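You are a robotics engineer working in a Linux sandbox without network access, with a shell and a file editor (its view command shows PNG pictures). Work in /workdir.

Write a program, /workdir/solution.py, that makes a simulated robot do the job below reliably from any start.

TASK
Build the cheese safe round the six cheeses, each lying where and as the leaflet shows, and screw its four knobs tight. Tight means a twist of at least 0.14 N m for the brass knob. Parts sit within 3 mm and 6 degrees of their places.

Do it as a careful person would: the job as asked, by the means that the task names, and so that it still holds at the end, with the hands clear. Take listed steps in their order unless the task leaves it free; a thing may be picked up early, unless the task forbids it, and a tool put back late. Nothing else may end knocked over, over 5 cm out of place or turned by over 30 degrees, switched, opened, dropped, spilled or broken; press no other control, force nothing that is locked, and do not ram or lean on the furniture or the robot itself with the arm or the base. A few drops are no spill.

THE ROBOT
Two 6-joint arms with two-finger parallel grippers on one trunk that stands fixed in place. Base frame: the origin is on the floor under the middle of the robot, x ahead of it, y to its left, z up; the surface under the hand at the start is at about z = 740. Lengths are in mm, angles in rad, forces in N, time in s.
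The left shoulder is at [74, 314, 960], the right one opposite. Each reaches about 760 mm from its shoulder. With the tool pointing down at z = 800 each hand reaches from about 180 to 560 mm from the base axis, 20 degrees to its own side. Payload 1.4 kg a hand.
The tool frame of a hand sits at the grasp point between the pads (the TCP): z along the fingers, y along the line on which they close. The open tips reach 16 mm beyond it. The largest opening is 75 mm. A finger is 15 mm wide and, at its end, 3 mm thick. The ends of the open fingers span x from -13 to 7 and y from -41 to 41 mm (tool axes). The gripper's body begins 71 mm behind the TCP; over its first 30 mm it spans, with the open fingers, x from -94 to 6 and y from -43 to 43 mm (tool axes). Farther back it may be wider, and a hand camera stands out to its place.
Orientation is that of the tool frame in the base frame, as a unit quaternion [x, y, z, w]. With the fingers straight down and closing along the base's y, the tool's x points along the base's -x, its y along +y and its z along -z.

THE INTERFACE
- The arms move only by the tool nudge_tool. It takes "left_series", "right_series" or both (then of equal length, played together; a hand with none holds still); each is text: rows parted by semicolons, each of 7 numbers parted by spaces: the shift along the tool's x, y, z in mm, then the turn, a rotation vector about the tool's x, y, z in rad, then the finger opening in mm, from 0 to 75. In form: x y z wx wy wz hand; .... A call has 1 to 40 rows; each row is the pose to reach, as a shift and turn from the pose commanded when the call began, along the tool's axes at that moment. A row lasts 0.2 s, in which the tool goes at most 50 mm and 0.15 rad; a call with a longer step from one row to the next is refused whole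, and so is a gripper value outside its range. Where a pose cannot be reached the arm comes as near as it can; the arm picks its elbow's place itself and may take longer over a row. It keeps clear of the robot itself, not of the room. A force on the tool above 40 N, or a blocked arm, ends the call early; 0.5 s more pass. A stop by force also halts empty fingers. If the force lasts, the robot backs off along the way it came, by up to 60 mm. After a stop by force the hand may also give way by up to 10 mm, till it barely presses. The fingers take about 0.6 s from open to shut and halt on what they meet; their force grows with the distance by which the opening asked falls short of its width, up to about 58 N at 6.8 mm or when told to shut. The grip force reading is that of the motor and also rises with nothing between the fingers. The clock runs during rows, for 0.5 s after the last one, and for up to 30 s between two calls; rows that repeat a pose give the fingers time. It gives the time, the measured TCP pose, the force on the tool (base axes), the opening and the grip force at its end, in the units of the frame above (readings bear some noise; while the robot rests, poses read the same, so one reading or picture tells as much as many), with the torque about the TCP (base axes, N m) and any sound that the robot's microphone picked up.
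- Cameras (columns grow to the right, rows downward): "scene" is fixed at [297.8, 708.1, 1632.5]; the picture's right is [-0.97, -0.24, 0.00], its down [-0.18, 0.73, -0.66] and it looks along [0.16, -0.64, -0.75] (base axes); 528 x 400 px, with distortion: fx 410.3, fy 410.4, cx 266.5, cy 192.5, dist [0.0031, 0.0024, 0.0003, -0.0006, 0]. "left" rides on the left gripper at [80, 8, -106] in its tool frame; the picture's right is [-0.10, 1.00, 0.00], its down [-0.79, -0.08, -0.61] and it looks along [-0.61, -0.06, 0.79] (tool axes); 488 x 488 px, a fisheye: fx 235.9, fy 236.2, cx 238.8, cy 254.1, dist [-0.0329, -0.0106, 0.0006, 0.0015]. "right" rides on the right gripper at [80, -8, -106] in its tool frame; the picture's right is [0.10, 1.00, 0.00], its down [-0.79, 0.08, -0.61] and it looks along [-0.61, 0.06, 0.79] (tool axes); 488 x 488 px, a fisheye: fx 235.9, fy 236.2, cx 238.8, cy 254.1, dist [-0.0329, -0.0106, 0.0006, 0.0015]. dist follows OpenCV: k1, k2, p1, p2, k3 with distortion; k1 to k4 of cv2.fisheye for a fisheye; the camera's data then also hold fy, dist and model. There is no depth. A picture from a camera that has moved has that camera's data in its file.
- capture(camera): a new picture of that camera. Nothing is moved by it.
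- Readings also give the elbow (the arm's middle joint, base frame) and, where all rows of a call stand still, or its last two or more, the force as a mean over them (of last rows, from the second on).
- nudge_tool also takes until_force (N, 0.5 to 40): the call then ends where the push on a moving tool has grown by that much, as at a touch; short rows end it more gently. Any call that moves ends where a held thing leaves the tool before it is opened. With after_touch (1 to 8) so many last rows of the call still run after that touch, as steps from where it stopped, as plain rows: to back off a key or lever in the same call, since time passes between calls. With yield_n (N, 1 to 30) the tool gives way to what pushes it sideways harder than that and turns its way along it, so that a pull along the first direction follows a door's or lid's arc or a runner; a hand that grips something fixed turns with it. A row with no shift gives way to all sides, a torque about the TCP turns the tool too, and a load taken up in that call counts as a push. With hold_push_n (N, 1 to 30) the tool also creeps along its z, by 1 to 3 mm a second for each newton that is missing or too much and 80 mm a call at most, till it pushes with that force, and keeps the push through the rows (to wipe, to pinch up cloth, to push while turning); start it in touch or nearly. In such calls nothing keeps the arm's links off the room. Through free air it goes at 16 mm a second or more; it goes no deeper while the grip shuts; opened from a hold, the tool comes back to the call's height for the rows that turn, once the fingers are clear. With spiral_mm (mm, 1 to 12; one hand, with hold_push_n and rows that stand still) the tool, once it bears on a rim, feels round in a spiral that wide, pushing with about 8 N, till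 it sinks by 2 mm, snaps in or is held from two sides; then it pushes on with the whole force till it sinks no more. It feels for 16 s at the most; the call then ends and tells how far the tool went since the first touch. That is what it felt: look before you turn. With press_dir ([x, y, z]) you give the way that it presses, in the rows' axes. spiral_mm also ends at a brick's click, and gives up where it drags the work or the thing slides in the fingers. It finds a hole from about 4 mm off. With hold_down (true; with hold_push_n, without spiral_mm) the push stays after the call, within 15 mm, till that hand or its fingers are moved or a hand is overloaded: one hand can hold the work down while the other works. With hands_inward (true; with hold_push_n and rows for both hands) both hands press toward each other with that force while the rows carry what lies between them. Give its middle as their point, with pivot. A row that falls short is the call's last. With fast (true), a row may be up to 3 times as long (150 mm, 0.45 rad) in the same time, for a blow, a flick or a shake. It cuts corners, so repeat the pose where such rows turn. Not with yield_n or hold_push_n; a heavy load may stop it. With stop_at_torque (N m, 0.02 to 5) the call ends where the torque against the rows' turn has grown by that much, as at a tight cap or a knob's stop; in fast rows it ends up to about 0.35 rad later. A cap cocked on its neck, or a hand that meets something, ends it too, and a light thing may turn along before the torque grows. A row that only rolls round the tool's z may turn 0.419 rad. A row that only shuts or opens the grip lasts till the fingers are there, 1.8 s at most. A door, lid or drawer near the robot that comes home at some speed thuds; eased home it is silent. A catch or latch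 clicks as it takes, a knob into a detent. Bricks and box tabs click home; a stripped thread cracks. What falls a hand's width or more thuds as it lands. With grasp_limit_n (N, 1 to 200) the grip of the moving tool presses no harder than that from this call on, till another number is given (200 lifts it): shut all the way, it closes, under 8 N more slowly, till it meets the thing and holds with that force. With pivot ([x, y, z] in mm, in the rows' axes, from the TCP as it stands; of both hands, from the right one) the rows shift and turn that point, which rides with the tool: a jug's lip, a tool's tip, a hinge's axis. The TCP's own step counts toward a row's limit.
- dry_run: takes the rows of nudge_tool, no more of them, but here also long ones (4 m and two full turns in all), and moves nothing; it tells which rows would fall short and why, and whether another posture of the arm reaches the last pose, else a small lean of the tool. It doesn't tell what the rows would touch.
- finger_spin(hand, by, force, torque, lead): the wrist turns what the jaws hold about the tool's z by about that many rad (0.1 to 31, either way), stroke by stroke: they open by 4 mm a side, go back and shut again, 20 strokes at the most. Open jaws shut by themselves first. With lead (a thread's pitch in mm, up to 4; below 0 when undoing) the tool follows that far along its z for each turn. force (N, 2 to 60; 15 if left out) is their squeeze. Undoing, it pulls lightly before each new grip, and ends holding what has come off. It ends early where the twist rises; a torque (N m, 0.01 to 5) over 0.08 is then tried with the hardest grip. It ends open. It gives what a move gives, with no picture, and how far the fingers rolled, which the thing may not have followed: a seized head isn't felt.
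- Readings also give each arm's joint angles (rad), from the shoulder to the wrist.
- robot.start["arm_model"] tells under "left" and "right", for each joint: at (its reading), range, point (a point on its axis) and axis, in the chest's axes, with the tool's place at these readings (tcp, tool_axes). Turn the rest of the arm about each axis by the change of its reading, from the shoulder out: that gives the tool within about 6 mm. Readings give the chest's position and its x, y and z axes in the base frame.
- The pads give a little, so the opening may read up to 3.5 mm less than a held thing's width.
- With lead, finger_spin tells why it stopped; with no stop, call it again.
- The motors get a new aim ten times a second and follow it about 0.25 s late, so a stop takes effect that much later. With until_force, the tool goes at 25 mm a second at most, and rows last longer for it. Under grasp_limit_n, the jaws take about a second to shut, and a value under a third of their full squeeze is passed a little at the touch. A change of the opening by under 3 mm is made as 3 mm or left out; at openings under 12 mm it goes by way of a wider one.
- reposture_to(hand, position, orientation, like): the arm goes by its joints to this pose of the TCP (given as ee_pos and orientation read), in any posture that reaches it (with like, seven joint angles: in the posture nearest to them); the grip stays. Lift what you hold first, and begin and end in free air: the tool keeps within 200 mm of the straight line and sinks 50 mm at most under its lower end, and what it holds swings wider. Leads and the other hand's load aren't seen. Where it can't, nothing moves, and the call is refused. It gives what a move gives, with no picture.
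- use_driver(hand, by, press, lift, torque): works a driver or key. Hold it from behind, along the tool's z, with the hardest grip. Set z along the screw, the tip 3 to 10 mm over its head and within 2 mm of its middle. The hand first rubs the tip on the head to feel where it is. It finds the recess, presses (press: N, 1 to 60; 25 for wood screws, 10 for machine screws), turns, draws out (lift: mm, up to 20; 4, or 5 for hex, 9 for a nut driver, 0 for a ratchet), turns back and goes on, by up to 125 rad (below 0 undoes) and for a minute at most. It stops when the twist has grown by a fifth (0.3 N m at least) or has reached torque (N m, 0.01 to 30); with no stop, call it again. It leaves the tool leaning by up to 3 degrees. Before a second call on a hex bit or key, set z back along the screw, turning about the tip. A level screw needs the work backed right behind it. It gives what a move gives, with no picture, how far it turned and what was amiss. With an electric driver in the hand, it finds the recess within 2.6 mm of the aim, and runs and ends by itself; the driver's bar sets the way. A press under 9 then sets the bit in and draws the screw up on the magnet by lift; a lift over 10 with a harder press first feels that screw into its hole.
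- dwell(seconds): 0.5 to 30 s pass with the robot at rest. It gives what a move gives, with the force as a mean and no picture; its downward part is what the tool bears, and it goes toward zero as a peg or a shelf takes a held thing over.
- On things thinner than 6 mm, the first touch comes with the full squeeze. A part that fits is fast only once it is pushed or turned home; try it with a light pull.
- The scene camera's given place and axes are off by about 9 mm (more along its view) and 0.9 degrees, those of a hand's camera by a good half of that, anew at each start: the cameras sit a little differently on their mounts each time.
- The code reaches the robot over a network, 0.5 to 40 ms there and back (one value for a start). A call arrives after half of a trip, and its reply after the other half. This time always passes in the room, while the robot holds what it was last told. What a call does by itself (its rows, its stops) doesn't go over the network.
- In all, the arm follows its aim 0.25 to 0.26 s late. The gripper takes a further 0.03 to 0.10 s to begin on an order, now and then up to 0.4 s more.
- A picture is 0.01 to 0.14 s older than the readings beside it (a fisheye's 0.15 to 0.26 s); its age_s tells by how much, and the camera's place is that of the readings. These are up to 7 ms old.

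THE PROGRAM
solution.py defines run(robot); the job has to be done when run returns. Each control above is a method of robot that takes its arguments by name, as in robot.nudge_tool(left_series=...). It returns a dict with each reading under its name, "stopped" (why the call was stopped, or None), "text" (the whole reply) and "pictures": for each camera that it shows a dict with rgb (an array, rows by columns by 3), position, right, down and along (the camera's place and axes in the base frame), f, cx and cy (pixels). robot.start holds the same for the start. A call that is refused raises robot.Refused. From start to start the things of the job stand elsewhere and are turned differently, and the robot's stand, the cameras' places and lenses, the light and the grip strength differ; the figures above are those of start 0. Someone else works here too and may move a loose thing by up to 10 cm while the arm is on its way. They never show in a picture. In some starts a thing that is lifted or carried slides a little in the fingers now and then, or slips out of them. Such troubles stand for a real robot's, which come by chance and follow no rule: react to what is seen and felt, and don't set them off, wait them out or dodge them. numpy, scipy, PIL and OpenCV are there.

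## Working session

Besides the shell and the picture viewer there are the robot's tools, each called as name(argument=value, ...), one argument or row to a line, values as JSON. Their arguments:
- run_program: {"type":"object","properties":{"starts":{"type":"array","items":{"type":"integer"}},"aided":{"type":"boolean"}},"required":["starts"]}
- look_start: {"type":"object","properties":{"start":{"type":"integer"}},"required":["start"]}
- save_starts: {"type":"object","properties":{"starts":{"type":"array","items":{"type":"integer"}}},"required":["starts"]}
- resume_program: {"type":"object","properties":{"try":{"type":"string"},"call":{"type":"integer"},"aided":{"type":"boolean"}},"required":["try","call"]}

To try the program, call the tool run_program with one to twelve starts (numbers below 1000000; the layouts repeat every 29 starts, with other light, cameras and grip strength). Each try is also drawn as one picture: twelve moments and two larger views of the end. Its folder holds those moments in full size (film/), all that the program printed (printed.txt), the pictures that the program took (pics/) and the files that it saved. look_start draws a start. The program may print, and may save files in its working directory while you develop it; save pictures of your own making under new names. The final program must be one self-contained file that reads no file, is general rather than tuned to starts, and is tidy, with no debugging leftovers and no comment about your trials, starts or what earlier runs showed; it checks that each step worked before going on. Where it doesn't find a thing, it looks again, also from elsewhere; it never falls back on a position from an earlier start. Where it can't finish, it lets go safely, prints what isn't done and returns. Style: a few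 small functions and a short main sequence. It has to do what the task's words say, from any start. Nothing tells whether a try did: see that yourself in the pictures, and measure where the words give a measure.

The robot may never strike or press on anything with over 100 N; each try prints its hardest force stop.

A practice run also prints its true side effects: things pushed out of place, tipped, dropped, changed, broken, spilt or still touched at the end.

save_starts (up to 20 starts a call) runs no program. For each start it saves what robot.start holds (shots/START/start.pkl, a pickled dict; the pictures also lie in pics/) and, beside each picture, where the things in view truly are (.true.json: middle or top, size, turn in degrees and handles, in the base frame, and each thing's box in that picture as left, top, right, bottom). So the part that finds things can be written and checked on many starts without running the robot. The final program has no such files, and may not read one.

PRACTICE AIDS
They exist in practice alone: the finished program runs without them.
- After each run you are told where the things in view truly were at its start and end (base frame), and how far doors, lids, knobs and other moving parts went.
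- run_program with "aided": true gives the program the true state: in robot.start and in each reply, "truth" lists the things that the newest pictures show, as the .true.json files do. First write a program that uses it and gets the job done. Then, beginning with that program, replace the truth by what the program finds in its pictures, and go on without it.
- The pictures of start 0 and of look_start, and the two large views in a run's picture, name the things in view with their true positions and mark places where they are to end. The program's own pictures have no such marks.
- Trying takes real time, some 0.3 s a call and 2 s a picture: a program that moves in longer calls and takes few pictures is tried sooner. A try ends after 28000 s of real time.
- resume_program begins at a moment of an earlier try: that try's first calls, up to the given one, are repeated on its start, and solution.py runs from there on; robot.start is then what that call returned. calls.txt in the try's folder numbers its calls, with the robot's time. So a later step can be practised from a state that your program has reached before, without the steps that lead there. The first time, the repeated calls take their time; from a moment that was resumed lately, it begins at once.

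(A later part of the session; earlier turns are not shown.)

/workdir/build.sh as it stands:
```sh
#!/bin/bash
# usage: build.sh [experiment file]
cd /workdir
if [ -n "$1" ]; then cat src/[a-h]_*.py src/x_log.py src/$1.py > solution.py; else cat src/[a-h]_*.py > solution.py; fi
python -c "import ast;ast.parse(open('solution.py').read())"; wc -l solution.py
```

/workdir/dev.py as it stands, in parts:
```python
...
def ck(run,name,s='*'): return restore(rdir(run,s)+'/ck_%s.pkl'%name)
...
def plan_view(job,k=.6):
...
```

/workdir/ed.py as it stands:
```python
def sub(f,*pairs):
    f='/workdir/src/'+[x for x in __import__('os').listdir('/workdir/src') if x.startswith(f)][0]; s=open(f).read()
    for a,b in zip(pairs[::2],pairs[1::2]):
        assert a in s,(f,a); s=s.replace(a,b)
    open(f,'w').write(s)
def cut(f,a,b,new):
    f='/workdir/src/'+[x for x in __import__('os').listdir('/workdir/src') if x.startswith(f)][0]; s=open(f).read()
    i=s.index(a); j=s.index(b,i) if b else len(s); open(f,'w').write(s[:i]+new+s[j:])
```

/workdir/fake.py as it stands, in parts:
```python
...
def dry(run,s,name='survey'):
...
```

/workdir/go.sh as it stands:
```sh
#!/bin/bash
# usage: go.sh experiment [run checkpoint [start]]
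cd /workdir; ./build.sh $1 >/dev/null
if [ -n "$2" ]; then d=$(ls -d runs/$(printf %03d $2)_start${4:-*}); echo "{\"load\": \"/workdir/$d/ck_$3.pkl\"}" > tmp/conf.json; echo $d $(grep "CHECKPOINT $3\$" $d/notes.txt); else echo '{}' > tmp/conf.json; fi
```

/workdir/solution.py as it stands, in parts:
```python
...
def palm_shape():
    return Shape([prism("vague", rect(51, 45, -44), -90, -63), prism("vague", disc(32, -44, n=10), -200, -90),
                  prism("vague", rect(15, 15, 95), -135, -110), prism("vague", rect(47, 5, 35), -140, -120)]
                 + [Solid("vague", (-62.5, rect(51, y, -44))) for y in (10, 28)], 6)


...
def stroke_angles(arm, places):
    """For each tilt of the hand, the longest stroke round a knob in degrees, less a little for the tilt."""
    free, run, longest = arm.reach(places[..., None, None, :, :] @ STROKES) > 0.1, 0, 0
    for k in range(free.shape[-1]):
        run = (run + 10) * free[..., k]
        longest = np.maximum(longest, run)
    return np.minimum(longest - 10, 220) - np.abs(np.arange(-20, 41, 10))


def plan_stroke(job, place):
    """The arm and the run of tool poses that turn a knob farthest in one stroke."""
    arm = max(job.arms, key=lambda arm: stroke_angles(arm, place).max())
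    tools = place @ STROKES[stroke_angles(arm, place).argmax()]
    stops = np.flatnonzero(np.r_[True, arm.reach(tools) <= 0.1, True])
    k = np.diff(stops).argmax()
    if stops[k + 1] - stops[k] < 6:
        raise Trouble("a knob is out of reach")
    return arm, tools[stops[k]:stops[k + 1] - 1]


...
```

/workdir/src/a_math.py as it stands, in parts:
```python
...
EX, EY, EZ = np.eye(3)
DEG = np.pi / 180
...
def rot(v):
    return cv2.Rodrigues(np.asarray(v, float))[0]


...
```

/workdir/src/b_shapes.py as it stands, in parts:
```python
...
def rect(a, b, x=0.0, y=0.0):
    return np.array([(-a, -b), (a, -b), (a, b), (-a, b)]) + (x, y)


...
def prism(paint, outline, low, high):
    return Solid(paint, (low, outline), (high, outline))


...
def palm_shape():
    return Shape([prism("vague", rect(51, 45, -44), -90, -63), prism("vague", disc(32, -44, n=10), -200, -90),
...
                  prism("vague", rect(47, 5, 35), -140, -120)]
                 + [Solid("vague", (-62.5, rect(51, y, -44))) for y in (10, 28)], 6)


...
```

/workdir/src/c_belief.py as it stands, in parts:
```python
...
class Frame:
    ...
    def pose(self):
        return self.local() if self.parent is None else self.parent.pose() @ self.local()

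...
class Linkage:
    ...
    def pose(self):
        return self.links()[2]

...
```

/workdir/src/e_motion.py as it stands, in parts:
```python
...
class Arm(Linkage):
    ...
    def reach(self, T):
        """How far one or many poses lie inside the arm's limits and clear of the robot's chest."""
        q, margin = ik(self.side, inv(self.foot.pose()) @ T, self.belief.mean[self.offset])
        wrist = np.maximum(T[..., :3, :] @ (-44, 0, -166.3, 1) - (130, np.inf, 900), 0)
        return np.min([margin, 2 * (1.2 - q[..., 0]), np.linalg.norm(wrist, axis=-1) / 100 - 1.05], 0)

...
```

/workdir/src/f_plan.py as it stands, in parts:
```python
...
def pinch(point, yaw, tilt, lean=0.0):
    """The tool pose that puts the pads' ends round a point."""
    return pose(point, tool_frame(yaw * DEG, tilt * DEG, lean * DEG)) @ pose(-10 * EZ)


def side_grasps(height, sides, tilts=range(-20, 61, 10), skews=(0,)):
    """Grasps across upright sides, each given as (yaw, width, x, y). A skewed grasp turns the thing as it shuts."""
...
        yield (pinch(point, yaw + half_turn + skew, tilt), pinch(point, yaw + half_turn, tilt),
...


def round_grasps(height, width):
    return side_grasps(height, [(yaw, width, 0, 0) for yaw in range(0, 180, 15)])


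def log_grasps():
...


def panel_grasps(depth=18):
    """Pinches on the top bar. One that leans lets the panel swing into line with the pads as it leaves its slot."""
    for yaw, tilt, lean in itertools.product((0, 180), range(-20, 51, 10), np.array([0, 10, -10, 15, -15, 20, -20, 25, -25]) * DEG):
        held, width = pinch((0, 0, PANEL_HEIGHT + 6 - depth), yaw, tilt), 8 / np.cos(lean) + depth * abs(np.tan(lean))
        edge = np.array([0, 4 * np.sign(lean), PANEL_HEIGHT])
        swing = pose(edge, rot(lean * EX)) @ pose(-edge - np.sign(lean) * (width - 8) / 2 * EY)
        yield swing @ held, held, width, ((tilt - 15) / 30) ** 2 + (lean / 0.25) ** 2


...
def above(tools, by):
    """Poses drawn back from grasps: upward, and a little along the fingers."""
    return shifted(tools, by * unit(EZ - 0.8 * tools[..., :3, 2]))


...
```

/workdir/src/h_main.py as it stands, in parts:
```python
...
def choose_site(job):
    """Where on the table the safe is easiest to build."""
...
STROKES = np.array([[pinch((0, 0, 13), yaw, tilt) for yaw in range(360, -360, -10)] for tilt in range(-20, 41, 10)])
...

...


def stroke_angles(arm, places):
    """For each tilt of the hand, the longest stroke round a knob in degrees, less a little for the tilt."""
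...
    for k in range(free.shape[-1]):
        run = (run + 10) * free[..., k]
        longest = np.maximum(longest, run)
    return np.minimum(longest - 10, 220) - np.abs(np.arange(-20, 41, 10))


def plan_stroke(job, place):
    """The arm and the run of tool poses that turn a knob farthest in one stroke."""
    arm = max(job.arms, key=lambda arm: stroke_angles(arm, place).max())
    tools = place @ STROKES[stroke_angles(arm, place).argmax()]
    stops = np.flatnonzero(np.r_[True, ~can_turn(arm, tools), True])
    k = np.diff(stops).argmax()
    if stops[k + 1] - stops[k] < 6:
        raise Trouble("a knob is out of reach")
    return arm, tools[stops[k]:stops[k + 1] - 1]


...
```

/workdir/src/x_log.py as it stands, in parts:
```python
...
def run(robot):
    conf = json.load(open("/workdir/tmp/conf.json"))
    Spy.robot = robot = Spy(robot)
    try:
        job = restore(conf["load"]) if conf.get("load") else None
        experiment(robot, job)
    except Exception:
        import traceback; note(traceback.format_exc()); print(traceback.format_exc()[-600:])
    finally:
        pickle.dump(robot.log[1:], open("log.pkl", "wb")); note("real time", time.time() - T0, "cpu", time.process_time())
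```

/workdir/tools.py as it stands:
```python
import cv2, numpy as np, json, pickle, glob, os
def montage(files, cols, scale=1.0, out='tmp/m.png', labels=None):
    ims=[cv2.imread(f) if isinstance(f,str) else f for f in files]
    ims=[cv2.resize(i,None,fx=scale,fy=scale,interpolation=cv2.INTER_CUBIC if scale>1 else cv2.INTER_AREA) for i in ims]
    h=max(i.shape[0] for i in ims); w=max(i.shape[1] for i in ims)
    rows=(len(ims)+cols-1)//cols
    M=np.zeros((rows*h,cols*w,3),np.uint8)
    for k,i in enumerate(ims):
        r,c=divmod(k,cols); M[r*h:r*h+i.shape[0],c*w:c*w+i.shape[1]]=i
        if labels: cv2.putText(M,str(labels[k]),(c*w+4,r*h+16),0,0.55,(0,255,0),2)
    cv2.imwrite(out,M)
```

```bash
cd /workdir && export OMP_NUM_THREADS=1 && cat > z.py <<'E'
from ed import *
sub('b_','prism("vague", rect(15, 15, 95), -135, -110), prism("vague", rect(47, 5, 35), -140, -120)]',
 'prism("vague", rect(15, 15, 89), -140, -122), prism("vague", rect(8, 15, 80), -122, -104),\n                  prism("vague", rect(47, 5, 35), -140, -120)]')
cut('f_','def side_grasps','def panel_grasps','''def side_grasps(height, sides, tilts=range(-20, 61, 10), skews=(0,)):
    """Grasps across upright sides, each given as (yaw, width, x, y). A skewed grasp turns the thing as it shuts."""
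    for (yaw, width, x, y), half_turn, tilt, skew in itertools.product(sides, (0, 180), (*tilts, 55), skews):
        point = (x, y, max(height, 4.2 + 6 * np.cos(tilt * DEG) + 6.5 * abs(np.sin(tilt * DEG)), 20 * (tilt == 55)))
        yield (pinch(point, yaw + half_turn + skew, tilt), pinch(point, yaw + half_turn, tilt),
               width * (1 + abs(skew) / 75), ((tilt - 15) / 30) ** 2 + abs(skew) / 4 + 10 * (tilt == 55))


def round_grasps(height, width):
    return side_grasps(height, [(yaw, width, 0, 0) for yaw in range(0, 180, 15)])


def log_grasps():
    for yaw, tilt, lean, y in itertools.product((90, 270), range(-20, 51, 10), range(-24, 25, 12), (0, -11, 11)):
        tool = pose((0, y, 13.2), rot(lean * DEG * EY)) @ pinch((0, 0, 1.8 + abs(lean) / 5), yaw, tilt)
        yield tool, tool, 32, ((tilt - 15) / 30) ** 2 + (lean / 10) ** 2 + abs(y) / 20


''')
sub('h_','''    free, run, longest = arm.reach(places[..., None, None, :, :] @ STROKES) > 0.1, 0, 0''','''    free, run, longest = can_turn(arm, places[..., None, None, :, :] @ STROKES), 0, 0''',
'''def stroke_angles(arm''','''def can_turn(arm, tools):
    return np.minimum(arm.reach(tools), arm.reach(above(tools, 30)) + 0.05) > 0.1


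def stroke_angles(arm''','np.r_[True, arm.reach(tools) <= 0.1, True]','np.r_[True, ~can_turn(arm, tools), True]')
E
python z.py; (timeout 560 python fake.py 20 17 v > tmp/f1.txt 2>&1 & timeout 560 python fake.py 24 18,9 v > tmp/f2.txt 2>&1; wait); cat tmp/f1.txt tmp/f2.txt | cut -c1-250 | grep -E "^[0-9]|log|white|TROU|SCREW"
```

```text
17 ok picks 24 sim 1293 cpu 21 ['site [345.   5. 740.   0.   0.  88.] 24.0 232'] ['2.2 2.2 [0. 0. 0. 0. 0. 0.]', ' left 220 0.0', ' right 230 0.0', ' left 230 0.0', ' right 230 0.0'] []
PICK white 1.7 left 134 tilt 20.0 [275.3 280.5] -> [343.1 -47.  764.    0.    0.   -2. ]
PICK log 9.6 left 222 tilt 45.6 [696.2  98.1] -> [345.   5. 820.   0.   0.  88.]
SCREW left 220 0.0
SCREW right 230 0.0
SCREW left 230 0.0
SCREW right 230 0.0
18 ok picks 27 sim 1358 cpu 29 ['site [ 405.    35.   740.    -0.    -0.  -177.9] 49.9 522'] ['60.0 9.9 [  0.9 -32.    0.1  -0.    0.   21. ]', ' left 150 20.0', ' right 140 40.0', ' left 230 0.0', ' left 230 0.0'] []
PICK log 3.0 left 186 tilt 20.0 [367.2 141.2] -> [510. 479. 740.   0.   0. 120.]
PICK white 3.2 right 234 tilt 20.0 [ 386.  -104.4] -> [ 489. -592.  740.    0.    0.  -30.]
PICK white 1.7 right 4 tilt 20.0 [ 489. -592.] -> [456.9  36.9 764.    0.    0.    2.1]
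PICK log 2.0 left 186 tilt 20.0 [510. 479.] -> [405.   35.  820.    0.    0.    2.1]
SCREW left 150 20.0
SCREW right 140 40.0
SCREW left 230 0.0
SCREW left 230 0.0
9 ok picks 26 sim 1362 cpu 21 ['site [ 390.  -190.   740.     0.     0.    90.3] 48.1 108'] ['60.0 8.8 [  1.3 -32.   -0.1   0.   -0.   21. ]', ' right 230 0.0', ' right 220 0.0', ' right 220 0.0', ' right 220 10.0'] []
PICK white 15.7 right 29 tilt 55.0 [728.3 -91.1] -> [ 321. -697.  740.   -0.   -0.  -90.]
PICK white 1.5 right 4 tilt 20.0 [ 321. -697.] -> [ 390.1 -241.9  764.     0.     0.    90.3]
PICK log 2.8 right 172 tilt 10.0 [350.5  46.3] -> [ 389.9 -189.9  820.     0.     0.    90.3]
SCREW right 230 0.0
SCREW right 220 0.0
SCREW right 220 0.0
SCREW right 220 10.0
```

```bash
cd /workdir && export OMP_NUM_THREADS=1 && cat > z.py <<'E'
import resource
from fake import *
m=lambda:resource.getrusage(0).ru_maxrss//1024
print(m())
job=ck(20,'survey',17); print(m())
choose_site(job); print('site',m())
dry(20,17); print(m())
E
python z.py; free -m; nproc; tail -qn1 runs/020_start*/notes.txt runs/024_start*/notes.txt; sed -i 's|"cpu", time.process_time())|"cpu", time.process_time(), "MB", __import__("resource").getrusage(0).ru_maxrss // 1024)|' src/x_log.py
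```

```text
86
104
               total        used        free      shared  buff/cache   available
Mem:            3984         378        3549          13         279        3606
Swap:              0           0           0
1
[ 226   284] real time 328.74 cpu 35.13
[ 207   225] real time 263.04 cpu 31.37
[ 227   277] real time 314.63 cpu 34.76
[ 219   257] real time 292.13 cpu 32.66
[  27    53] real time 84.46 cpu 24.32
[  53   113] real time 140.84 cpu 26.61
[  27    50] real time 85.32 cpu 26.79Traceback (most recent call last):
  File "/workdir/z.py", line 6, in <module>
    choose_site(job); print('site',m())
    ~~~~~~~~~~~^^^^^
  File "/workdir/src/h_main.py", line 49, in choose_site
    cost += sum(building_cost(job, kind, sites) for kind in ("post", *PANELS))
            ~~~^^^^^^^^^^^^^^^^^^^^^^^^^^^^^^^^^^^^^^^^^^^^^^^^^^^^^^^^^^^^^^^
  File "/workdir/src/h_main.py", line 49, in <genexpr>
    cost += sum(building_cost(job, kind, sites) for kind in ("post", *PANELS))
                ~~~~~~~~~~~~~^^^^^^^^^^^^^^^^^^
  File "/workdir/src/h_main.py", line 26, in building_cost
    take = np.array([taking(arm, kind, thing.pose()) for thing in job.all(kind)])
                     ~~~~~~^^^^^^^^^^^^^^^^^^^^^^^^^
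  File "/workdir/src/g_job.py", line 169, in taking
    return grasps.cost + awkwardness(arm, T[..., None, :, :] @ grasps.pick, grasps.width + 2 * FINGER_GAP, LIFT.get(kind, 10), terrain)
                         ~~~~~~~~~~~^^^^^^^^^^^^^^^^^^^^^^^^^^^^^^^^^^^^^^^^^^^^^^^^^^^^^^^^^^^^^^^^^^^^^^^^^^^^^^^^^^^^^^^^^^^^^^^^^^^
  File "/workdir/src/f_plan.py", line 111, in awkwardness
    for T in arm.blocked:
             ^^^^^^^^^^^
AttributeError: 'Arm' object has no attribute 'blocked'
```

```bash
cd /workdir && export OMP_NUM_THREADS=1 && cat > z.py <<'E'
import resource
from fake import *
m=lambda:resource.getrusage(0).ru_maxrss//1024
job=ck(24,'survey',18); print(m())
for a in job.arms: a.blocked=[]
choose_site(job); print('site',m())
dry(24,18); print(m())
E
python z.py; ./go.sh x2; cat tmp/conf.json
```

```text
103
site 287
18 ok picks 27 sim 1358 cpu 28 ['site [ 405.    35.   740.    -0.    -0.  -177.9] 49.9 522'] ['60.0 9.9 [  0.9 -32.    0.1  -0.    0.   21. ]', ' left 150 20.0', ' right 140 40.0', ' left 230 0.0', ' left 230 0.0'] []
302
{}
```

run_program(
  starts=[0,5,10,13,20,23],
  aided=true,
)

```text
start 0: the program ran to its end; ended at 985 s after 614 calls; force stops 6, the hardest at 57 N; side effects: safe panel is still touched; picture: runs/033_start0/film.png
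truly, at the start (base frame, mm): marble base middle [688.0, 15.0, 752.0], turned 176.0 degrees; grooved post middle [494.0, 318.0, 820.0], turned 89.0 degrees; grooved post middle [493.0, 268.0, 820.0], turned 89.0 degrees; grooved post middle [492.0, 218.0, 820.0], turned 89.0 degrees; grooved post middle [492.0, 168.0, 820.0], turned 89.0 degrees; short gauze panel middle [573.0, 240.0, 800.0], turned -90.0 degrees; short gauze panel middle [611.0, 240.0, 800.0], turned -90.0 degrees; long gauze panel middle [649.0, 240.0, 800.0], turned -90.0 degrees; long gauze panel middle [687.0, 240.0, 800.0], turned -90.0 degrees; slatted shelf middle [450.0, -453.0, 768.0], turned -79.0 degrees; wooden roof middle [652.0, -372.0, 758.0], turned -86.0 degrees; round white cheese middle [382.0, 12.0, 757.0], turned 42.0 degrees; pyramid cheese middle [488.0, -164.0, 759.0], turned -23.0 degrees; round yellow cheese middle [667.0, -190.0, 753.0], turned 17.0 degrees; heart cheese middle [461.0, -298.0, 752.0], turned -179.0 degrees; log cheese middle [486.0, -50.0, 754.0], turned 41.0 degrees
truly, at the end (base frame, mm): marble base middle [493.0, -29.0, 752.0], turned -155.0 degrees; grooved post middle [371.0, -3.0, 822.0], turned -65.0 degrees; grooved post middle [615.0, -56.0, 822.0], turned 115.0 degrees; grooved post middle [433.0, -139.0, 822.0], turned 26.0 degrees; grooved post middle [552.0, 81.0, 822.0], turned -155.0 degrees; short gauze panel middle [626.0, 524.0, 794.0], turned 31.0 degrees; short gauze panel middle [611.0, 240.0, 800.0], turned -90.0 degrees; long gauze panel middle [649.0, 240.0, 800.0], turned -90.0 degrees; long gauze panel middle [687.0, 240.0, 800.0], turned -90.0 degrees; slatted shelf middle [493.0, -29.0, 792.0], turned 25.0 degrees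; wooden roof middle [652.0, -372.0, 758.0], turned -86.0 degrees; round white cheese middle [446.0, -49.0, 781.0], turned 41.0 degrees; pyramid cheese middle [491.0, -30.0, 783.0], turned 25.0 degrees; round yellow cheese middle [541.0, -8.0, 777.0], turned 38.0 degrees; heart cheese middle [445.0, -50.0, 832.0], turned 25.0 degrees; log cheese middle [492.0, -27.0, 834.0], turned 25.0 degrees
Trouble: stopped in row 14 (right hand): the held thing left the tool; the commanded pose is now the measured one
Trouble: a pose was out of reach
Trouble: the short sticks on its way down
Trouble: stopped in row 4 (left hand): the force on the tool passed its limit at 44 N (the readings are from after the stop); the commanded pose is now the measured one
Trouble: stopped in row 4 (left hand): the force on the tool passed its limit at 46 N (the readings are from after the stop); the commanded pose is now the measured one
Trouble: stopped in row 4 (left hand): the force on the tool passed its limit at 44 N (the readings are from after the stop); the commanded pose is now the measured one
Trouble: stopped in row 4 (left hand): the force on the tool passed its limit at 46 N (the readings are from after the stop); the commanded pose is now the measured one
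Trouble: stopped in row 4 (left hand): the force on the tool passed its limit at 42 N (the readings are from after the stop); the commanded pose is now the measured one
The left hand could not be parked: stopped in row 1 (left hand): the force on the tool passed its limit at 57 N (the readings are from after the stop); the commanded pose is now the measured one

start 5: the program ran to its end; ended at 1928 s after 922 calls; force stops 0; side effects: none; picture: runs/033_start5/film.png
truly, at the start (base frame, mm): marble base middle [611.0, 11.0, 752.0], turned -173.0 degrees; grooved post middle [327.0, 410.0, 820.0], turned 92.0 degrees; grooved post middle [329.0, 360.0, 820.0], turned 92.0 degrees; grooved post middle [331.0, 310.0, 820.0], turned 92.0 degrees; grooved post middle [333.0, 260.0, 820.0], turned 92.0 degrees; short gauze panel middle [550.0, 313.0, 800.0], turned -94.0 degrees; short gauze panel middle [588.0, 311.0, 800.0], turned -94.0 degrees; long gauze panel middle [626.0, 309.0, 800.0], turned -94.0 degrees; long gauze panel middle [664.0, 306.0, 800.0], turned -94.0 degrees; slatted shelf middle [328.0, -374.0, 768.0], turned -92.0 degrees; wooden roof middle [522.0, -396.0, 758.0], turned -98.0 degrees; round white cheese middle [293.0, 51.0, 757.0], turned -46.0 degrees; pyramid cheese middle [362.0, -236.0, 759.0], turned -39.0 degrees; round yellow cheese middle [552.0, -198.0, 753.0], turned -53.0 degrees; heart cheese middle [442.0, -185.0, 752.0], turned 78.0 degrees; log cheese middle [313.0, -53.0, 754.0], turned 52.0 degrees
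truly, at the end (base frame, mm): marble base middle [336.0, 18.0, 752.0], turned 172.0 degrees; grooved post middle [222.0, -43.0, 823.0], turned -8.0 degrees; grooved post middle [247.0, 106.0, 822.0], turned -97.0 degrees; grooved post middle [426.0, -69.0, 822.0], turned 83.0 degrees; grooved post middle [445.0, 79.0, 822.0], turned 172.0 degrees; short gauze panel middle [435.0, 6.0, 818.0], turned 83.0 degrees; short gauze panel middle [327.0, -146.0, 831.0], turned 85.0 degrees; long gauze panel middle [294.0, -122.0, 844.0], turned 85.0 degrees; long gauze panel middle [251.0, -118.0, 844.0], turned 85.0 degrees; slatted shelf middle [327.0, 20.0, 792.0], turned -5.0 degrees; wooden roof middle [522.0, -396.0, 758.0], turned -98.0 degrees; heart cheese middle [88.0, -208.0, 58.0], turned 52.0 degrees; log cheese middle [277.0, 25.0, 834.0], turned -132.0 degrees; brass knob middle [452.0, 452.0, 751.0], turned 11.0 degrees; brass knob middle [449.0, 156.0, 751.0], turned 12.0 degrees; brass knob middle [466.0, 258.0, 751.0], turned 102.0 degrees
Trouble: a pose was out of reach
Trouble: a pose was out of reach
Trouble: the short sticks on its way down
Trouble: the short is not where it was
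Trouble: the panel rack is nowhere to be seen
Trouble: the panel rack is nowhere to be seen
Trouble: the panel rack is nowhere to be seen
Trouble: the panel rack is nowhere to be seen
Trouble: the panel rack is nowhere to be seen

start 10: the program ran to its end; ended at 353 s after 184 calls; force stops 1, the hardest at 40 N; side effects: none; picture: runs/033_start10/film.png
truly, at the start (base frame, mm): marble base middle [678.0, -27.0, 752.0], turned 82.0 degrees; grooved post middle [441.0, 386.0, 820.0], turned 78.0 degrees; grooved post middle [430.0, 337.0, 820.0], turned 78.0 degrees; grooved post middle [420.0, 288.0, 820.0], turned 78.0 degrees; grooved post middle [410.0, 239.0, 820.0], turned 78.0 degrees; short gauze panel middle [516.0, 241.0, 800.0], turned -91.0 degrees; short gauze panel middle [554.0, 241.0, 800.0], turned -91.0 degrees; long gauze panel middle [592.0, 240.0, 800.0], turned -91.0 degrees; long gauze panel middle [630.0, 240.0, 800.0], turned -91.0 degrees; slatted shelf middle [370.0, -295.0, 768.0], turned -88.0 degrees; wooden roof middle [555.0, -361.0, 758.0], turned -96.0 degrees; round white cheese middle [721.0, 181.0, 757.0], turned -145.0 degrees; pyramid cheese middle [512.0, 48.0, 759.0], turned -173.0 degrees; round yellow cheese middle [479.0, -149.0, 753.0], turned -31.0 degrees; heart cheese middle [354.0, -39.0, 752.0], turned 140.0 degrees; log cheese middle [501.0, -74.0, 754.0], turned -68.0 degrees
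truly, at the end (base frame, mm): marble base middle [678.0, -27.0, 752.0], turned 82.0 degrees; grooved post middle [441.0, 386.0, 820.0], turned 78.0 degrees; grooved post middle [410.0, 239.0, 820.0], turned 78.0 degrees; short gauze panel middle [516.0, 241.0, 800.0], turned -91.0 degrees; short gauze panel middle [554.0, 241.0, 800.0], turned -91.0 degrees; long gauze panel middle [592.0, 240.0, 800.0], turned -91.0 degrees; long gauze panel middle [630.0, 240.0, 800.0], turned -91.0 degrees; slatted shelf middle [370.0, -295.0, 768.0], turned -88.0 degrees; wooden roof middle [555.0, -361.0, 758.0], turned -96.0 degrees; round white cheese middle [721.0, 181.0, 757.0], turned -145.0 degrees; pyramid cheese middle [326.0, 475.0, 759.0], turned -90.0 degrees; round yellow cheese middle [487.0, -549.0, 753.0], turned -123.0 degrees; heart cheese middle [384.0, -570.0, 752.0], turned 58.0 degrees; log cheese middle [465.0, -654.0, 754.0], turned -151.0 degrees; square cheese middle [432.0, 520.0, 752.0], turned -151.0 degrees; brass knob middle [341.0, -674.0, 751.0], turned 167.0 degrees
Trouble: stopped in row 1 (right hand): the force on the tool passed its limit at 40 N (the readings are from after the stop); the commanded pose is now the measured one
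Trouble: stopped in row 1 (right hand): the held thing left the tool; the commanded pose is now the measured one
Trouble: the base is out of reach
Trouble: the base is out of reach
Trouble: the base is out of reach
Trouble: the base is out of reach
Trouble: a step failed time and again
Trouble: the base is out of reach
Trouble: the base is out of reach
Trouble: the base is out of reach
Trouble: the base is out of reach
Trouble: the base is out of reach
Trouble: the base is out of reach
Trouble: a step failed time and again
Trouble: the base is out of reach
Trouble: the base is out of reach
Trouble: the base is out of reach
Trouble: the base is out of reach
Trouble: the base is out of reach
Trouble: the base is out of reach
Trouble: a step failed time and again
Trouble: the base is out of reach
Trouble: the base is out of reach
Trouble: the base is out of reach
Trouble: the base is out of reach
Trouble: the base is out of reach
Trouble: the base is out of reach
Trouble: a step failed time and again
Trouble: the base is out of reach
Trouble: the base is out of reach
Trouble: the base is out of reach
Trouble: the base is out of reach
Trouble: the base is out of reach
Trouble: the base is out of reach
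Trouble: a step failed time and again
Trouble: the base is out of reach
Trouble: the base is out of reach
Trouble: the base is out of reach
Trouble: the base is out of reach
Trouble: the base is out of reach
Trouble: the base is out of reach
Trouble: a step failed time and again

start 13: the program ran to its end; ended at 942 s after 552 calls; force stops 1, the hardest at 61 N; side effects: none; picture: runs/033_start13/film.png
truly, at the start (base frame, mm): marble base middle [646.0, -74.0, 752.0], turned 178.0 degrees; grooved post middle [433.0, 309.0, 820.0], turned 90.0 degrees; grooved post middle [433.0, 259.0, 820.0], turned 90.0 degrees; grooved post middle [433.0, 209.0, 820.0], turned 90.0 degrees; grooved post middle [433.0, 159.0, 820.0], turned 90.0 degrees; short gauze panel middle [565.0, 160.0, 800.0], turned -67.0 degrees; short gauze panel middle [600.0, 175.0, 800.0], turned -67.0 degrees; long gauze panel middle [635.0, 190.0, 800.0], turned -67.0 degrees; long gauze panel middle [670.0, 204.0, 800.0], turned -67.0 degrees; slatted shelf middle [416.0, -578.0, 768.0], turned 89.0 degrees; wooden roof middle [558.0, -376.0, 758.0], turned 2.0 degrees; round white cheese middle [364.0, 208.0, 757.0], turned 96.0 degrees; pyramid cheese middle [341.0, 116.0, 759.0], turned 112.0 degrees; round yellow cheese middle [317.0, -258.0, 753.0], turned 4.0 degrees; heart cheese middle [386.0, -240.0, 752.0], turned 94.0 degrees; log cheese middle [426.0, -11.0, 754.0], turned -28.0 degrees
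truly, at the end (base frame, mm): marble base middle [425.0, -38.0, 752.0], turned 179.0 degrees; grooved post middle [433.0, 309.0, 820.0], turned 90.0 degrees; grooved post middle [433.0, 259.0, 820.0], turned 90.0 degrees; grooved post middle [433.0, 209.0, 820.0], turned 90.0 degrees; grooved post middle [433.0, 159.0, 820.0], turned 90.0 degrees; short gauze panel middle [565.0, 160.0, 800.0], turned -67.0 degrees; short gauze panel middle [600.0, 175.0, 800.0], turned -67.0 degrees; long gauze panel middle [635.0, 190.0, 800.0], turned -67.0 degrees; long gauze panel middle [670.0, 204.0, 800.0], turned -67.0 degrees; slatted shelf middle [425.0, -38.0, 792.0], turned 179.0 degrees; wooden roof middle [570.0, -277.0, 758.0], turned 2.0 degrees; round white cheese middle [376.0, -36.0, 781.0], turned 66.0 degrees; pyramid cheese middle [426.0, -35.0, 783.0], turned -1.0 degrees; round yellow cheese middle [476.0, -39.0, 777.0], turned 37.0 degrees; heart cheese middle [374.0, -37.0, 832.0], turned -1.0 degrees; log cheese middle [425.0, -41.0, 834.0], turned -1.0 degrees
Trouble: the fingers missed the wall of the base
Trouble: stopped in row 17 (right hand): the held thing left the tool; the commanded pose is now the measured one
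Trouble: the fingers missed the wall of the base
Trouble: the fingers missed the wall of the base
Trouble: the fingers missed the wall of the base
Trouble: the fingers missed the wall of the base
Trouble: a step failed time and again
Trouble: the fingers missed the wall of the base
Trouble: the fingers missed the wall of the base
Trouble: the fingers missed the wall of the base
Trouble: the fingers missed the wall of the base
Trouble: the fingers missed the wall of the base
Trouble: the fingers missed the wall of the base
Trouble: a step failed time and again
Trouble: the fingers missed the wall of the base
Trouble: the fingers missed the wall of the base
Trouble: the fingers missed the wall of the base
Trouble: the fingers missed the wall of the base
Trouble: stopped in row 5 (right hand): the force on the tool passed its limit at 61 N (the readings are from after the stop); the commanded pose is now the measured one

start 20: the program ran to its end; ended at 304 s after 146 calls; force stops 0; side effects: none; picture: runs/033_start20/film.png
truly, at the start (base frame, mm): marble base middle [604.0, -155.0, 752.0], turned -90.0 degrees; grooved post middle [496.0, 273.0, 820.0], turned 75.0 degrees; grooved post middle [483.0, 224.0, 820.0], turned 75.0 degrees; grooved post middle [470.0, 176.0, 820.0], turned 75.0 degrees; grooved post middle [457.0, 128.0, 820.0], turned 75.0 degrees; short gauze panel middle [627.0, 139.0, 800.0], turned -65.0 degrees; short gauze panel middle [662.0, 155.0, 800.0], turned -65.0 degrees; long gauze panel middle [696.0, 171.0, 800.0], turned -65.0 degrees; long gauze panel middle [730.0, 187.0, 800.0], turned -65.0 degrees; slatted shelf middle [413.0, -534.0, 768.0], turned -88.0 degrees; wooden roof middle [616.0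, -439.0, 758.0], turned 87.0 degrees; round white cheese middle [381.0, 16.0, 757.0], turned 102.0 degrees; pyramid cheese middle [466.0, -396.0, 759.0], turned 26.0 degrees; round yellow cheese middle [747.0, -212.0, 753.0], turned 28.0 degrees; heart cheese middle [335.0, -300.0, 752.0], turned -51.0 degrees; log cheese middle [483.0, 26.0, 754.0], turned -82.0 degrees
truly, at the end (base frame, mm): marble base middle [604.0, -155.0, 752.0], turned -90.0 degrees; grooved post middle [496.0, 273.0, 820.0], turned 75.0 degrees; grooved post middle [457.0, 128.0, 820.0], turned 75.0 degrees; short gauze panel middle [627.0, 139.0, 800.0], turned -65.0 degrees; short gauze panel middle [662.0, 155.0, 800.0], turned -65.0 degrees; long gauze panel middle [696.0, 171.0, 800.0], turned -65.0 degrees; long gauze panel middle [730.0, 187.0, 800.0], turned -65.0 degrees; slatted shelf middle [413.0, -534.0, 768.0], turned -88.0 degrees; wooden roof middle [616.0, -439.0, 758.0], turned 87.0 degrees; round white cheese middle [386.0, -694.0, 757.0], turned -47.0 degrees; pyramid cheese middle [466.0, -396.0, 759.0], turned 26.0 degrees; round yellow cheese middle [747.0, -212.0, 753.0], turned 28.0 degrees; heart cheese middle [335.0, -300.0, 752.0], turned -51.0 degrees; log cheese middle [597.0, 372.0, 754.0], turned -90.0 degrees; square cheese middle [472.0, 414.0, 752.0], turned 120.0 degrees; brass knob middle [389.0, 246.0, 751.0], turned -142.0 degrees
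Trouble: the yellow is out of reach
Trouble: the yellow is out of reach
Trouble: the yellow is out of reach
Trouble: the yellow is out of reach
Trouble: the yellow is out of reach
Trouble: the yellow is out of reach
Trouble: a step failed time and again
Trouble: the yellow is out of reach
Trouble: the yellow is out of reach
Trouble: the yellow is out of reach
Trouble: the yellow is out of reach
Trouble: the yellow is out of reach
Trouble: the yellow is out of reach
Trouble: a step failed time and again
Trouble: the yellow is out of reach
Trouble: the yellow is out of reach
Trouble: the yellow is out of reach
Trouble: the yellow is out of reach
Trouble: the yellow is out of reach
Trouble: the yellow is out of reach
Trouble: a step failed time and again
Trouble: the yellow is out of reach
Trouble: the yellow is out of reach
Trouble: the yellow is out of reach
Trouble: the yellow is out of reach
Trouble: the yellow is out of reach
Trouble: the yellow is out of reach
Trouble: a step failed time and again
Trouble: the yellow is out of reach
Trouble: the yellow is out of reach
Trouble: the yellow is out of reach
Trouble: the yellow is out of reach
Trouble: the yellow is out of reach
Trouble: the yellow is out of reach
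Trouble: a step failed time and again
Trouble: the yellow is out of reach
Trouble: the yellow is out of reach
Trouble: the yellow is out of reach
Trouble: the yellow is out of reach
Trouble: the yellow is out of reach
Trouble: the yellow is out of reach
Trouble: a step failed time and again

start 23: the program ran to its end; ended at 241 s after 123 calls; force stops 0; side effects: none; picture: runs/033_start23/film.png
truly, at the start (base frame, mm): marble base middle [664.0, -109.0, 752.0], turned -97.0 degrees; grooved post middle [473.0, 201.0, 820.0], turned 92.0 degrees; grooved post middle [475.0, 151.0, 820.0], turned 92.0 degrees; grooved post middle [477.0, 101.0, 820.0], turned 92.0 degrees; grooved post middle [479.0, 51.0, 820.0], turned 92.0 degrees; short gauze panel middle [598.0, 170.0, 800.0], turned -86.0 degrees; short gauze panel middle [636.0, 173.0, 800.0], turned -86.0 degrees; long gauze panel middle [674.0, 175.0, 800.0], turned -86.0 degrees; long gauze panel middle [712.0, 178.0, 800.0], turned -86.0 degrees; slatted shelf middle [411.0, -531.0, 768.0], turned -93.0 degrees; wooden roof middle [627.0, -532.0, 758.0], turned -107.0 degrees; round white cheese middle [458.0, -209.0, 757.0], turned -129.0 degrees; pyramid cheese middle [518.0, -312.0, 759.0], turned 131.0 degrees; round yellow cheese middle [380.0, -32.0, 753.0], turned 33.0 degrees; heart cheese middle [374.0, -354.0, 752.0], turned 115.0 degrees; log cheese middle [482.0, -32.0, 754.0], turned -63.0 degrees
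truly, at the end (base frame, mm): marble base middle [664.0, -109.0, 752.0], turned -97.0 degrees; grooved post middle [473.0, 201.0, 820.0], turned 92.0 degrees; grooved post middle [475.0, 151.0, 820.0], turned 92.0 degrees; grooved post middle [477.0, 101.0, 820.0], turned 92.0 degrees; grooved post middle [479.0, 51.0, 820.0], turned 92.0 degrees; short gauze panel middle [598.0, 170.0, 800.0], turned -86.0 degrees; short gauze panel middle [636.0, 173.0, 800.0], turned -86.0 degrees; long gauze panel middle [674.0, 175.0, 800.0], turned -86.0 degrees; long gauze panel middle [712.0, 178.0, 800.0], turned -86.0 degrees; slatted shelf middle [411.0, -531.0, 768.0], turned -93.0 degrees; wooden roof middle [627.0, -532.0, 758.0], turned -107.0 degrees; round white cheese middle [372.0, 77.0, 757.0], turned -70.0 degrees; pyramid cheese middle [490.0, -382.0, 759.0], turned 89.0 degrees; round yellow cheese middle [473.0, 393.0, 753.0], turned 124.0 degrees; heart cheese middle [374.0, -354.0, 752.0], turned 115.0 degrees; log cheese middle [597.0, 436.0, 754.0], turned -90.0 degrees
Trouble: the base is out of reach
Trouble: the base is out of reach
Trouble: the base is out of reach
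Trouble: the base is out of reach
Trouble: the base is out of reach
Trouble: the base is out of reach
Trouble: a step failed time and again
Trouble: the base is out of reach
Trouble: the base is out of reach
Trouble: the base is out of reach
Trouble: the base is out of reach
Trouble: the base is out of reach
Trouble: the base is out of reach
Trouble: a step failed time and again
Trouble: the base is out of reach
Trouble: the base is out of reach
Trouble: the base is out of reach
Trouble: the base is out of reach
Trouble: the base is out of reach
Trouble: the base is out of reach
Trouble: a step failed time and again
Trouble: the base is out of reach
Trouble: the base is out of reach
Trouble: the base is out of reach
Trouble: the base is out of reach
Trouble: the base is out of reach
Trouble: the base is out of reach
Trouble: a step failed time and again
Trouble: the base is out of reach
Trouble: the base is out of reach
Trouble: the base is out of reach
Trouble: the base is out of reach
Trouble: the base is out of reach
Trouble: the base is out of reach
Trouble: a step failed time and again
Trouble: the base is out of reach
Trouble: the base is out of reach
Trouble: the base is out of reach
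Trouble: the base is out of reach
Trouble: the base is out of reach
Trouble: the base is out of reach
Trouble: a step failed time and again
```

```bash
cd /workdir && echo 'def print(*a): note("PRINT", *a) if not str(a[0]).startswith("Trouble") else 0' >> src/x_log.py; sed -i 's|; print(traceback.format_exc()\[-600:\])||' src/x_log.py; tail -qn1 runs/033_start*/notes.txt; grep -v "out of reach\|time and again" runs/033_start10/notes.txt | cut -c1-190 | sed -n '1,8p;50,200p' | tail -42
```

```text
[ 614   984] real time 1321.93 cpu 106.6 MB 453
[ 184   353] real time 452.22 cpu 65.27 MB 455
[ 552   942] real time 1061.85 cpu 82.36 MB 456
[ 146   304] real time 415.46 cpu 78.7 MB 457
[ 123   240] real time 339.44 cpu 59.51 MB 453
[ 922  1928] real time 2695.1 cpu 265.05 MB 639
[ 133   260]   see right log 0.70/36 finger+ 0.92/51 finger- 0.83/57 
[ 138   267]   over [-0.3  0.4  1.8 -0.   0.5 -0.3]
[ 139   268]   down [-0.8 -0.1 -0.8 -0.1  0.5 -0.4] lag [ 2.59 -0.71 -0.89]
[ 142   271]   see right log 0.70/32 finger+ 0.91/65 finger- 0.79/65 
[ 142   271]   left at [ 0.4 -0.4 -0.1  0.   0.   0.1]
[ 142   271] PICK pyramid 3.07 left 12 tilt 20.0 [507.3  47.6] -> [321. 479. 740.   0.   0.  90.]
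[ 145   281]   see left pyramid 0.79/96 finger+ 0.88/67 finger- 0.88/67 
[ 145   281]   moved [ 0.5 -0.6 -0.  -0.   0.  -0. ]
[ 149   286]   at grasp [-0.7 -0.3 -0.1 -0.1  0.3  0.3] lag [-1.25  0.28 -0.98]
[ 150   288]   grip 45.4 6.4
[ 153   291]   see left pyramid 0.77/64 finger+ 0.86/57 finger- 0.82/56 
[ 153   291]   in hand [-4.1  -0.02 -1.28  0.08 -1.94 -0.26] lag [ 0.21 -0.82  1.13] 45.4 6.5
[ 155   297]   see left pyramid 0.72/62 finger+ 0.87/57 finger- 0.83/56 
[ 160   304]   over [ 0.1  0.7  2.2 -0.  -0.2  0.2]
[ 161   305]   down [ 0.6  0.6  0.   0.2 -0.1  0.1] lag [ 0.24 -0.08 -1.29]
[ 164   308]   see left pyramid 0.66/96 finger+ 0.88/67 finger- 0.87/67 
[ 164   308]   left at [-1.6 -0.6  0.  -0.  -0.   0.2]
[ 164   308] CHECKPOINT cleared
[ 165   312] PULL 5 (np.int64(103), np.int64(113)) 5.77
[ 167   318]   see left base 0.86/351 finger+ 0.91/67 finger- 0.92/67 
[ 167   318]   moved [-1.1 -0.5  0.   0.1  0.  -0.3]
[ 170   322]   at grasp [-0.4 -0.4  0.2  0.1 -0.3  0.1] lag [-1.39 -0.72 -1.36]
[ 172   324]   grip 11.2
[ 174   330]   see right base 0.82/332 finger+ 0.80/65 finger- 0.83/53 
[ 174   330]   moved [5.3 0.8 0.  0.1 0.2 0.4]
[ 176   333]   at grasp [-0.4 -0.5  0.2 -0.1  0.1 -0. ] lag [-0.02 -0.1  -0.9 ]
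[ 178   335] !! stopped in row 1 (right hand): the force on the tool passed its limit at 40 N (the readings are from after the stop); the commanded pose is now the measured one []
[ 178   335] TROUBLE stopped in row 1 (right hand): the force on the tool passed its limit at 40 N (the readings are from after the stop); the commanded pose is now the measured one
[ 179   336] !! stopped in row 1 (right hand): the held thing left the tool; the commanded pose is now the measured one []
[ 179   336] TROUBLE stopped in row 1 (right hand): the held thing left the tool; the commanded pose is now the measured one
[ 184   353] site [390.    5.  740.    0.    0.   82.5] 30.2 247
[ 184   353] CHECKPOINT cleared
[ 184   353] site [390.    5.  740.    0.    0.   82.5] 30.2 247
[ 184   353] CHECKPOINT cleared
[ 184   353] site [390.    5.  740.    0.    0.   82.5] 30.2 247
[ 184   353] CHECKPOINT cleared
[ 184   353] site [390.    5.  740.    0.    0.   82.5] 30.2 247
[ 184   353] CHECKPOINT cleared
[ 184   353] site [390.    5.  740.    0.    0.   82.5] 30.2 247
[ 184   353] CHECKPOINT cleared
[ 184   353] CHECKPOINT failed
[ 184   353] real time 452.22 cpu 65.27 MB 455
```

```bash
cd /workdir && export OMP_NUM_THREADS=1 && cat > z.py <<'E'
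from dev import *
ims=[plan_view(ck(33,'survey',s),.55) for s in (10,13,20,23,0,5)]
montage(ims,2,labels=(10,13,20,23,0,5))
E
python z.py; grep -h "site\|MISSING" runs/033_start{10,13,20,23,0,5}/notes.txt | cut -c1-100
```

```text
[  27    51] MISSING []
[  27    51] site [390.  -10.  740.    0.    0.   82.4] 29.87 254
[ 184   353] site [390.    5.  740.    0.    0.   82.5] 30.2 247
[ 184   353] site [390.    5.  740.    0.    0.   82.5] 30.2 247
[ 184   353] site [390.    5.  740.    0.    0.   82.5] 30.2 247
[ 184   353] site [390.    5.  740.    0.    0.   82.5] 30.2 247
[ 184   353] site [390.    5.  740.    0.    0.   82.5] 30.2 247
[  27    51] MISSING []
[  27    51] site [405.  -40.  740.    0.    0.   -2.3] 32.41 402
[ 147   295] site [405.  -40.  740.    0.    0.   -1.4] 31.46 410
[ 213   427] site [405.  -40.  740.    0.    0.   -1.4] 31.46 410
[  27    49] MISSING []
[  27    49] site [450.  -55.  740.    0.    0.   75.5] 44.52 324
[ 145   270] site [450.  -55.  740.    0.    0.   75.5] 44.62 321
[ 145   270] site [450.  -55.  740.    0.    0.   75.5] 44.62 321
[ 145   270] site [450.  -55.  740.    0.    0.   75.5] 44.62 321
[ 145   270] site [450.  -55.  740.    0.    0.   75.5] 44.62 321
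[ 145   270] site [450.  -55.  740.    0.    0.   75.5] 44.62 321
[  27    49] MISSING []
[  27    49] site [ 435.  -145.   740.     0.     0.    83.6] 51.49 272
[ 123   240] site [ 435.  -160.   740.     0.     0.    83.6] 51.95 272
[ 123   240] site [ 435.  -160.   740.     0.     0.    83.6] 51.95 272
[ 123   240] site [ 435.  -160.   740.     0.     0.    83.6] 51.95 272
[ 123   240] site [ 435.  -160.   740.     0.     0.    83.6] 51.95 272
[ 123   240] site [ 435.  -160.   740.     0.     0.    83.6] 51.95 272
[  27    50] MISSING []
[  27    50] site [480. -25. 740.   0.   0.  26.] 108.6 351
[  27    50] MISSING []
[  27    50] site [330.   20.  740.    0.    0.   -8.1] 30.31 1262
```

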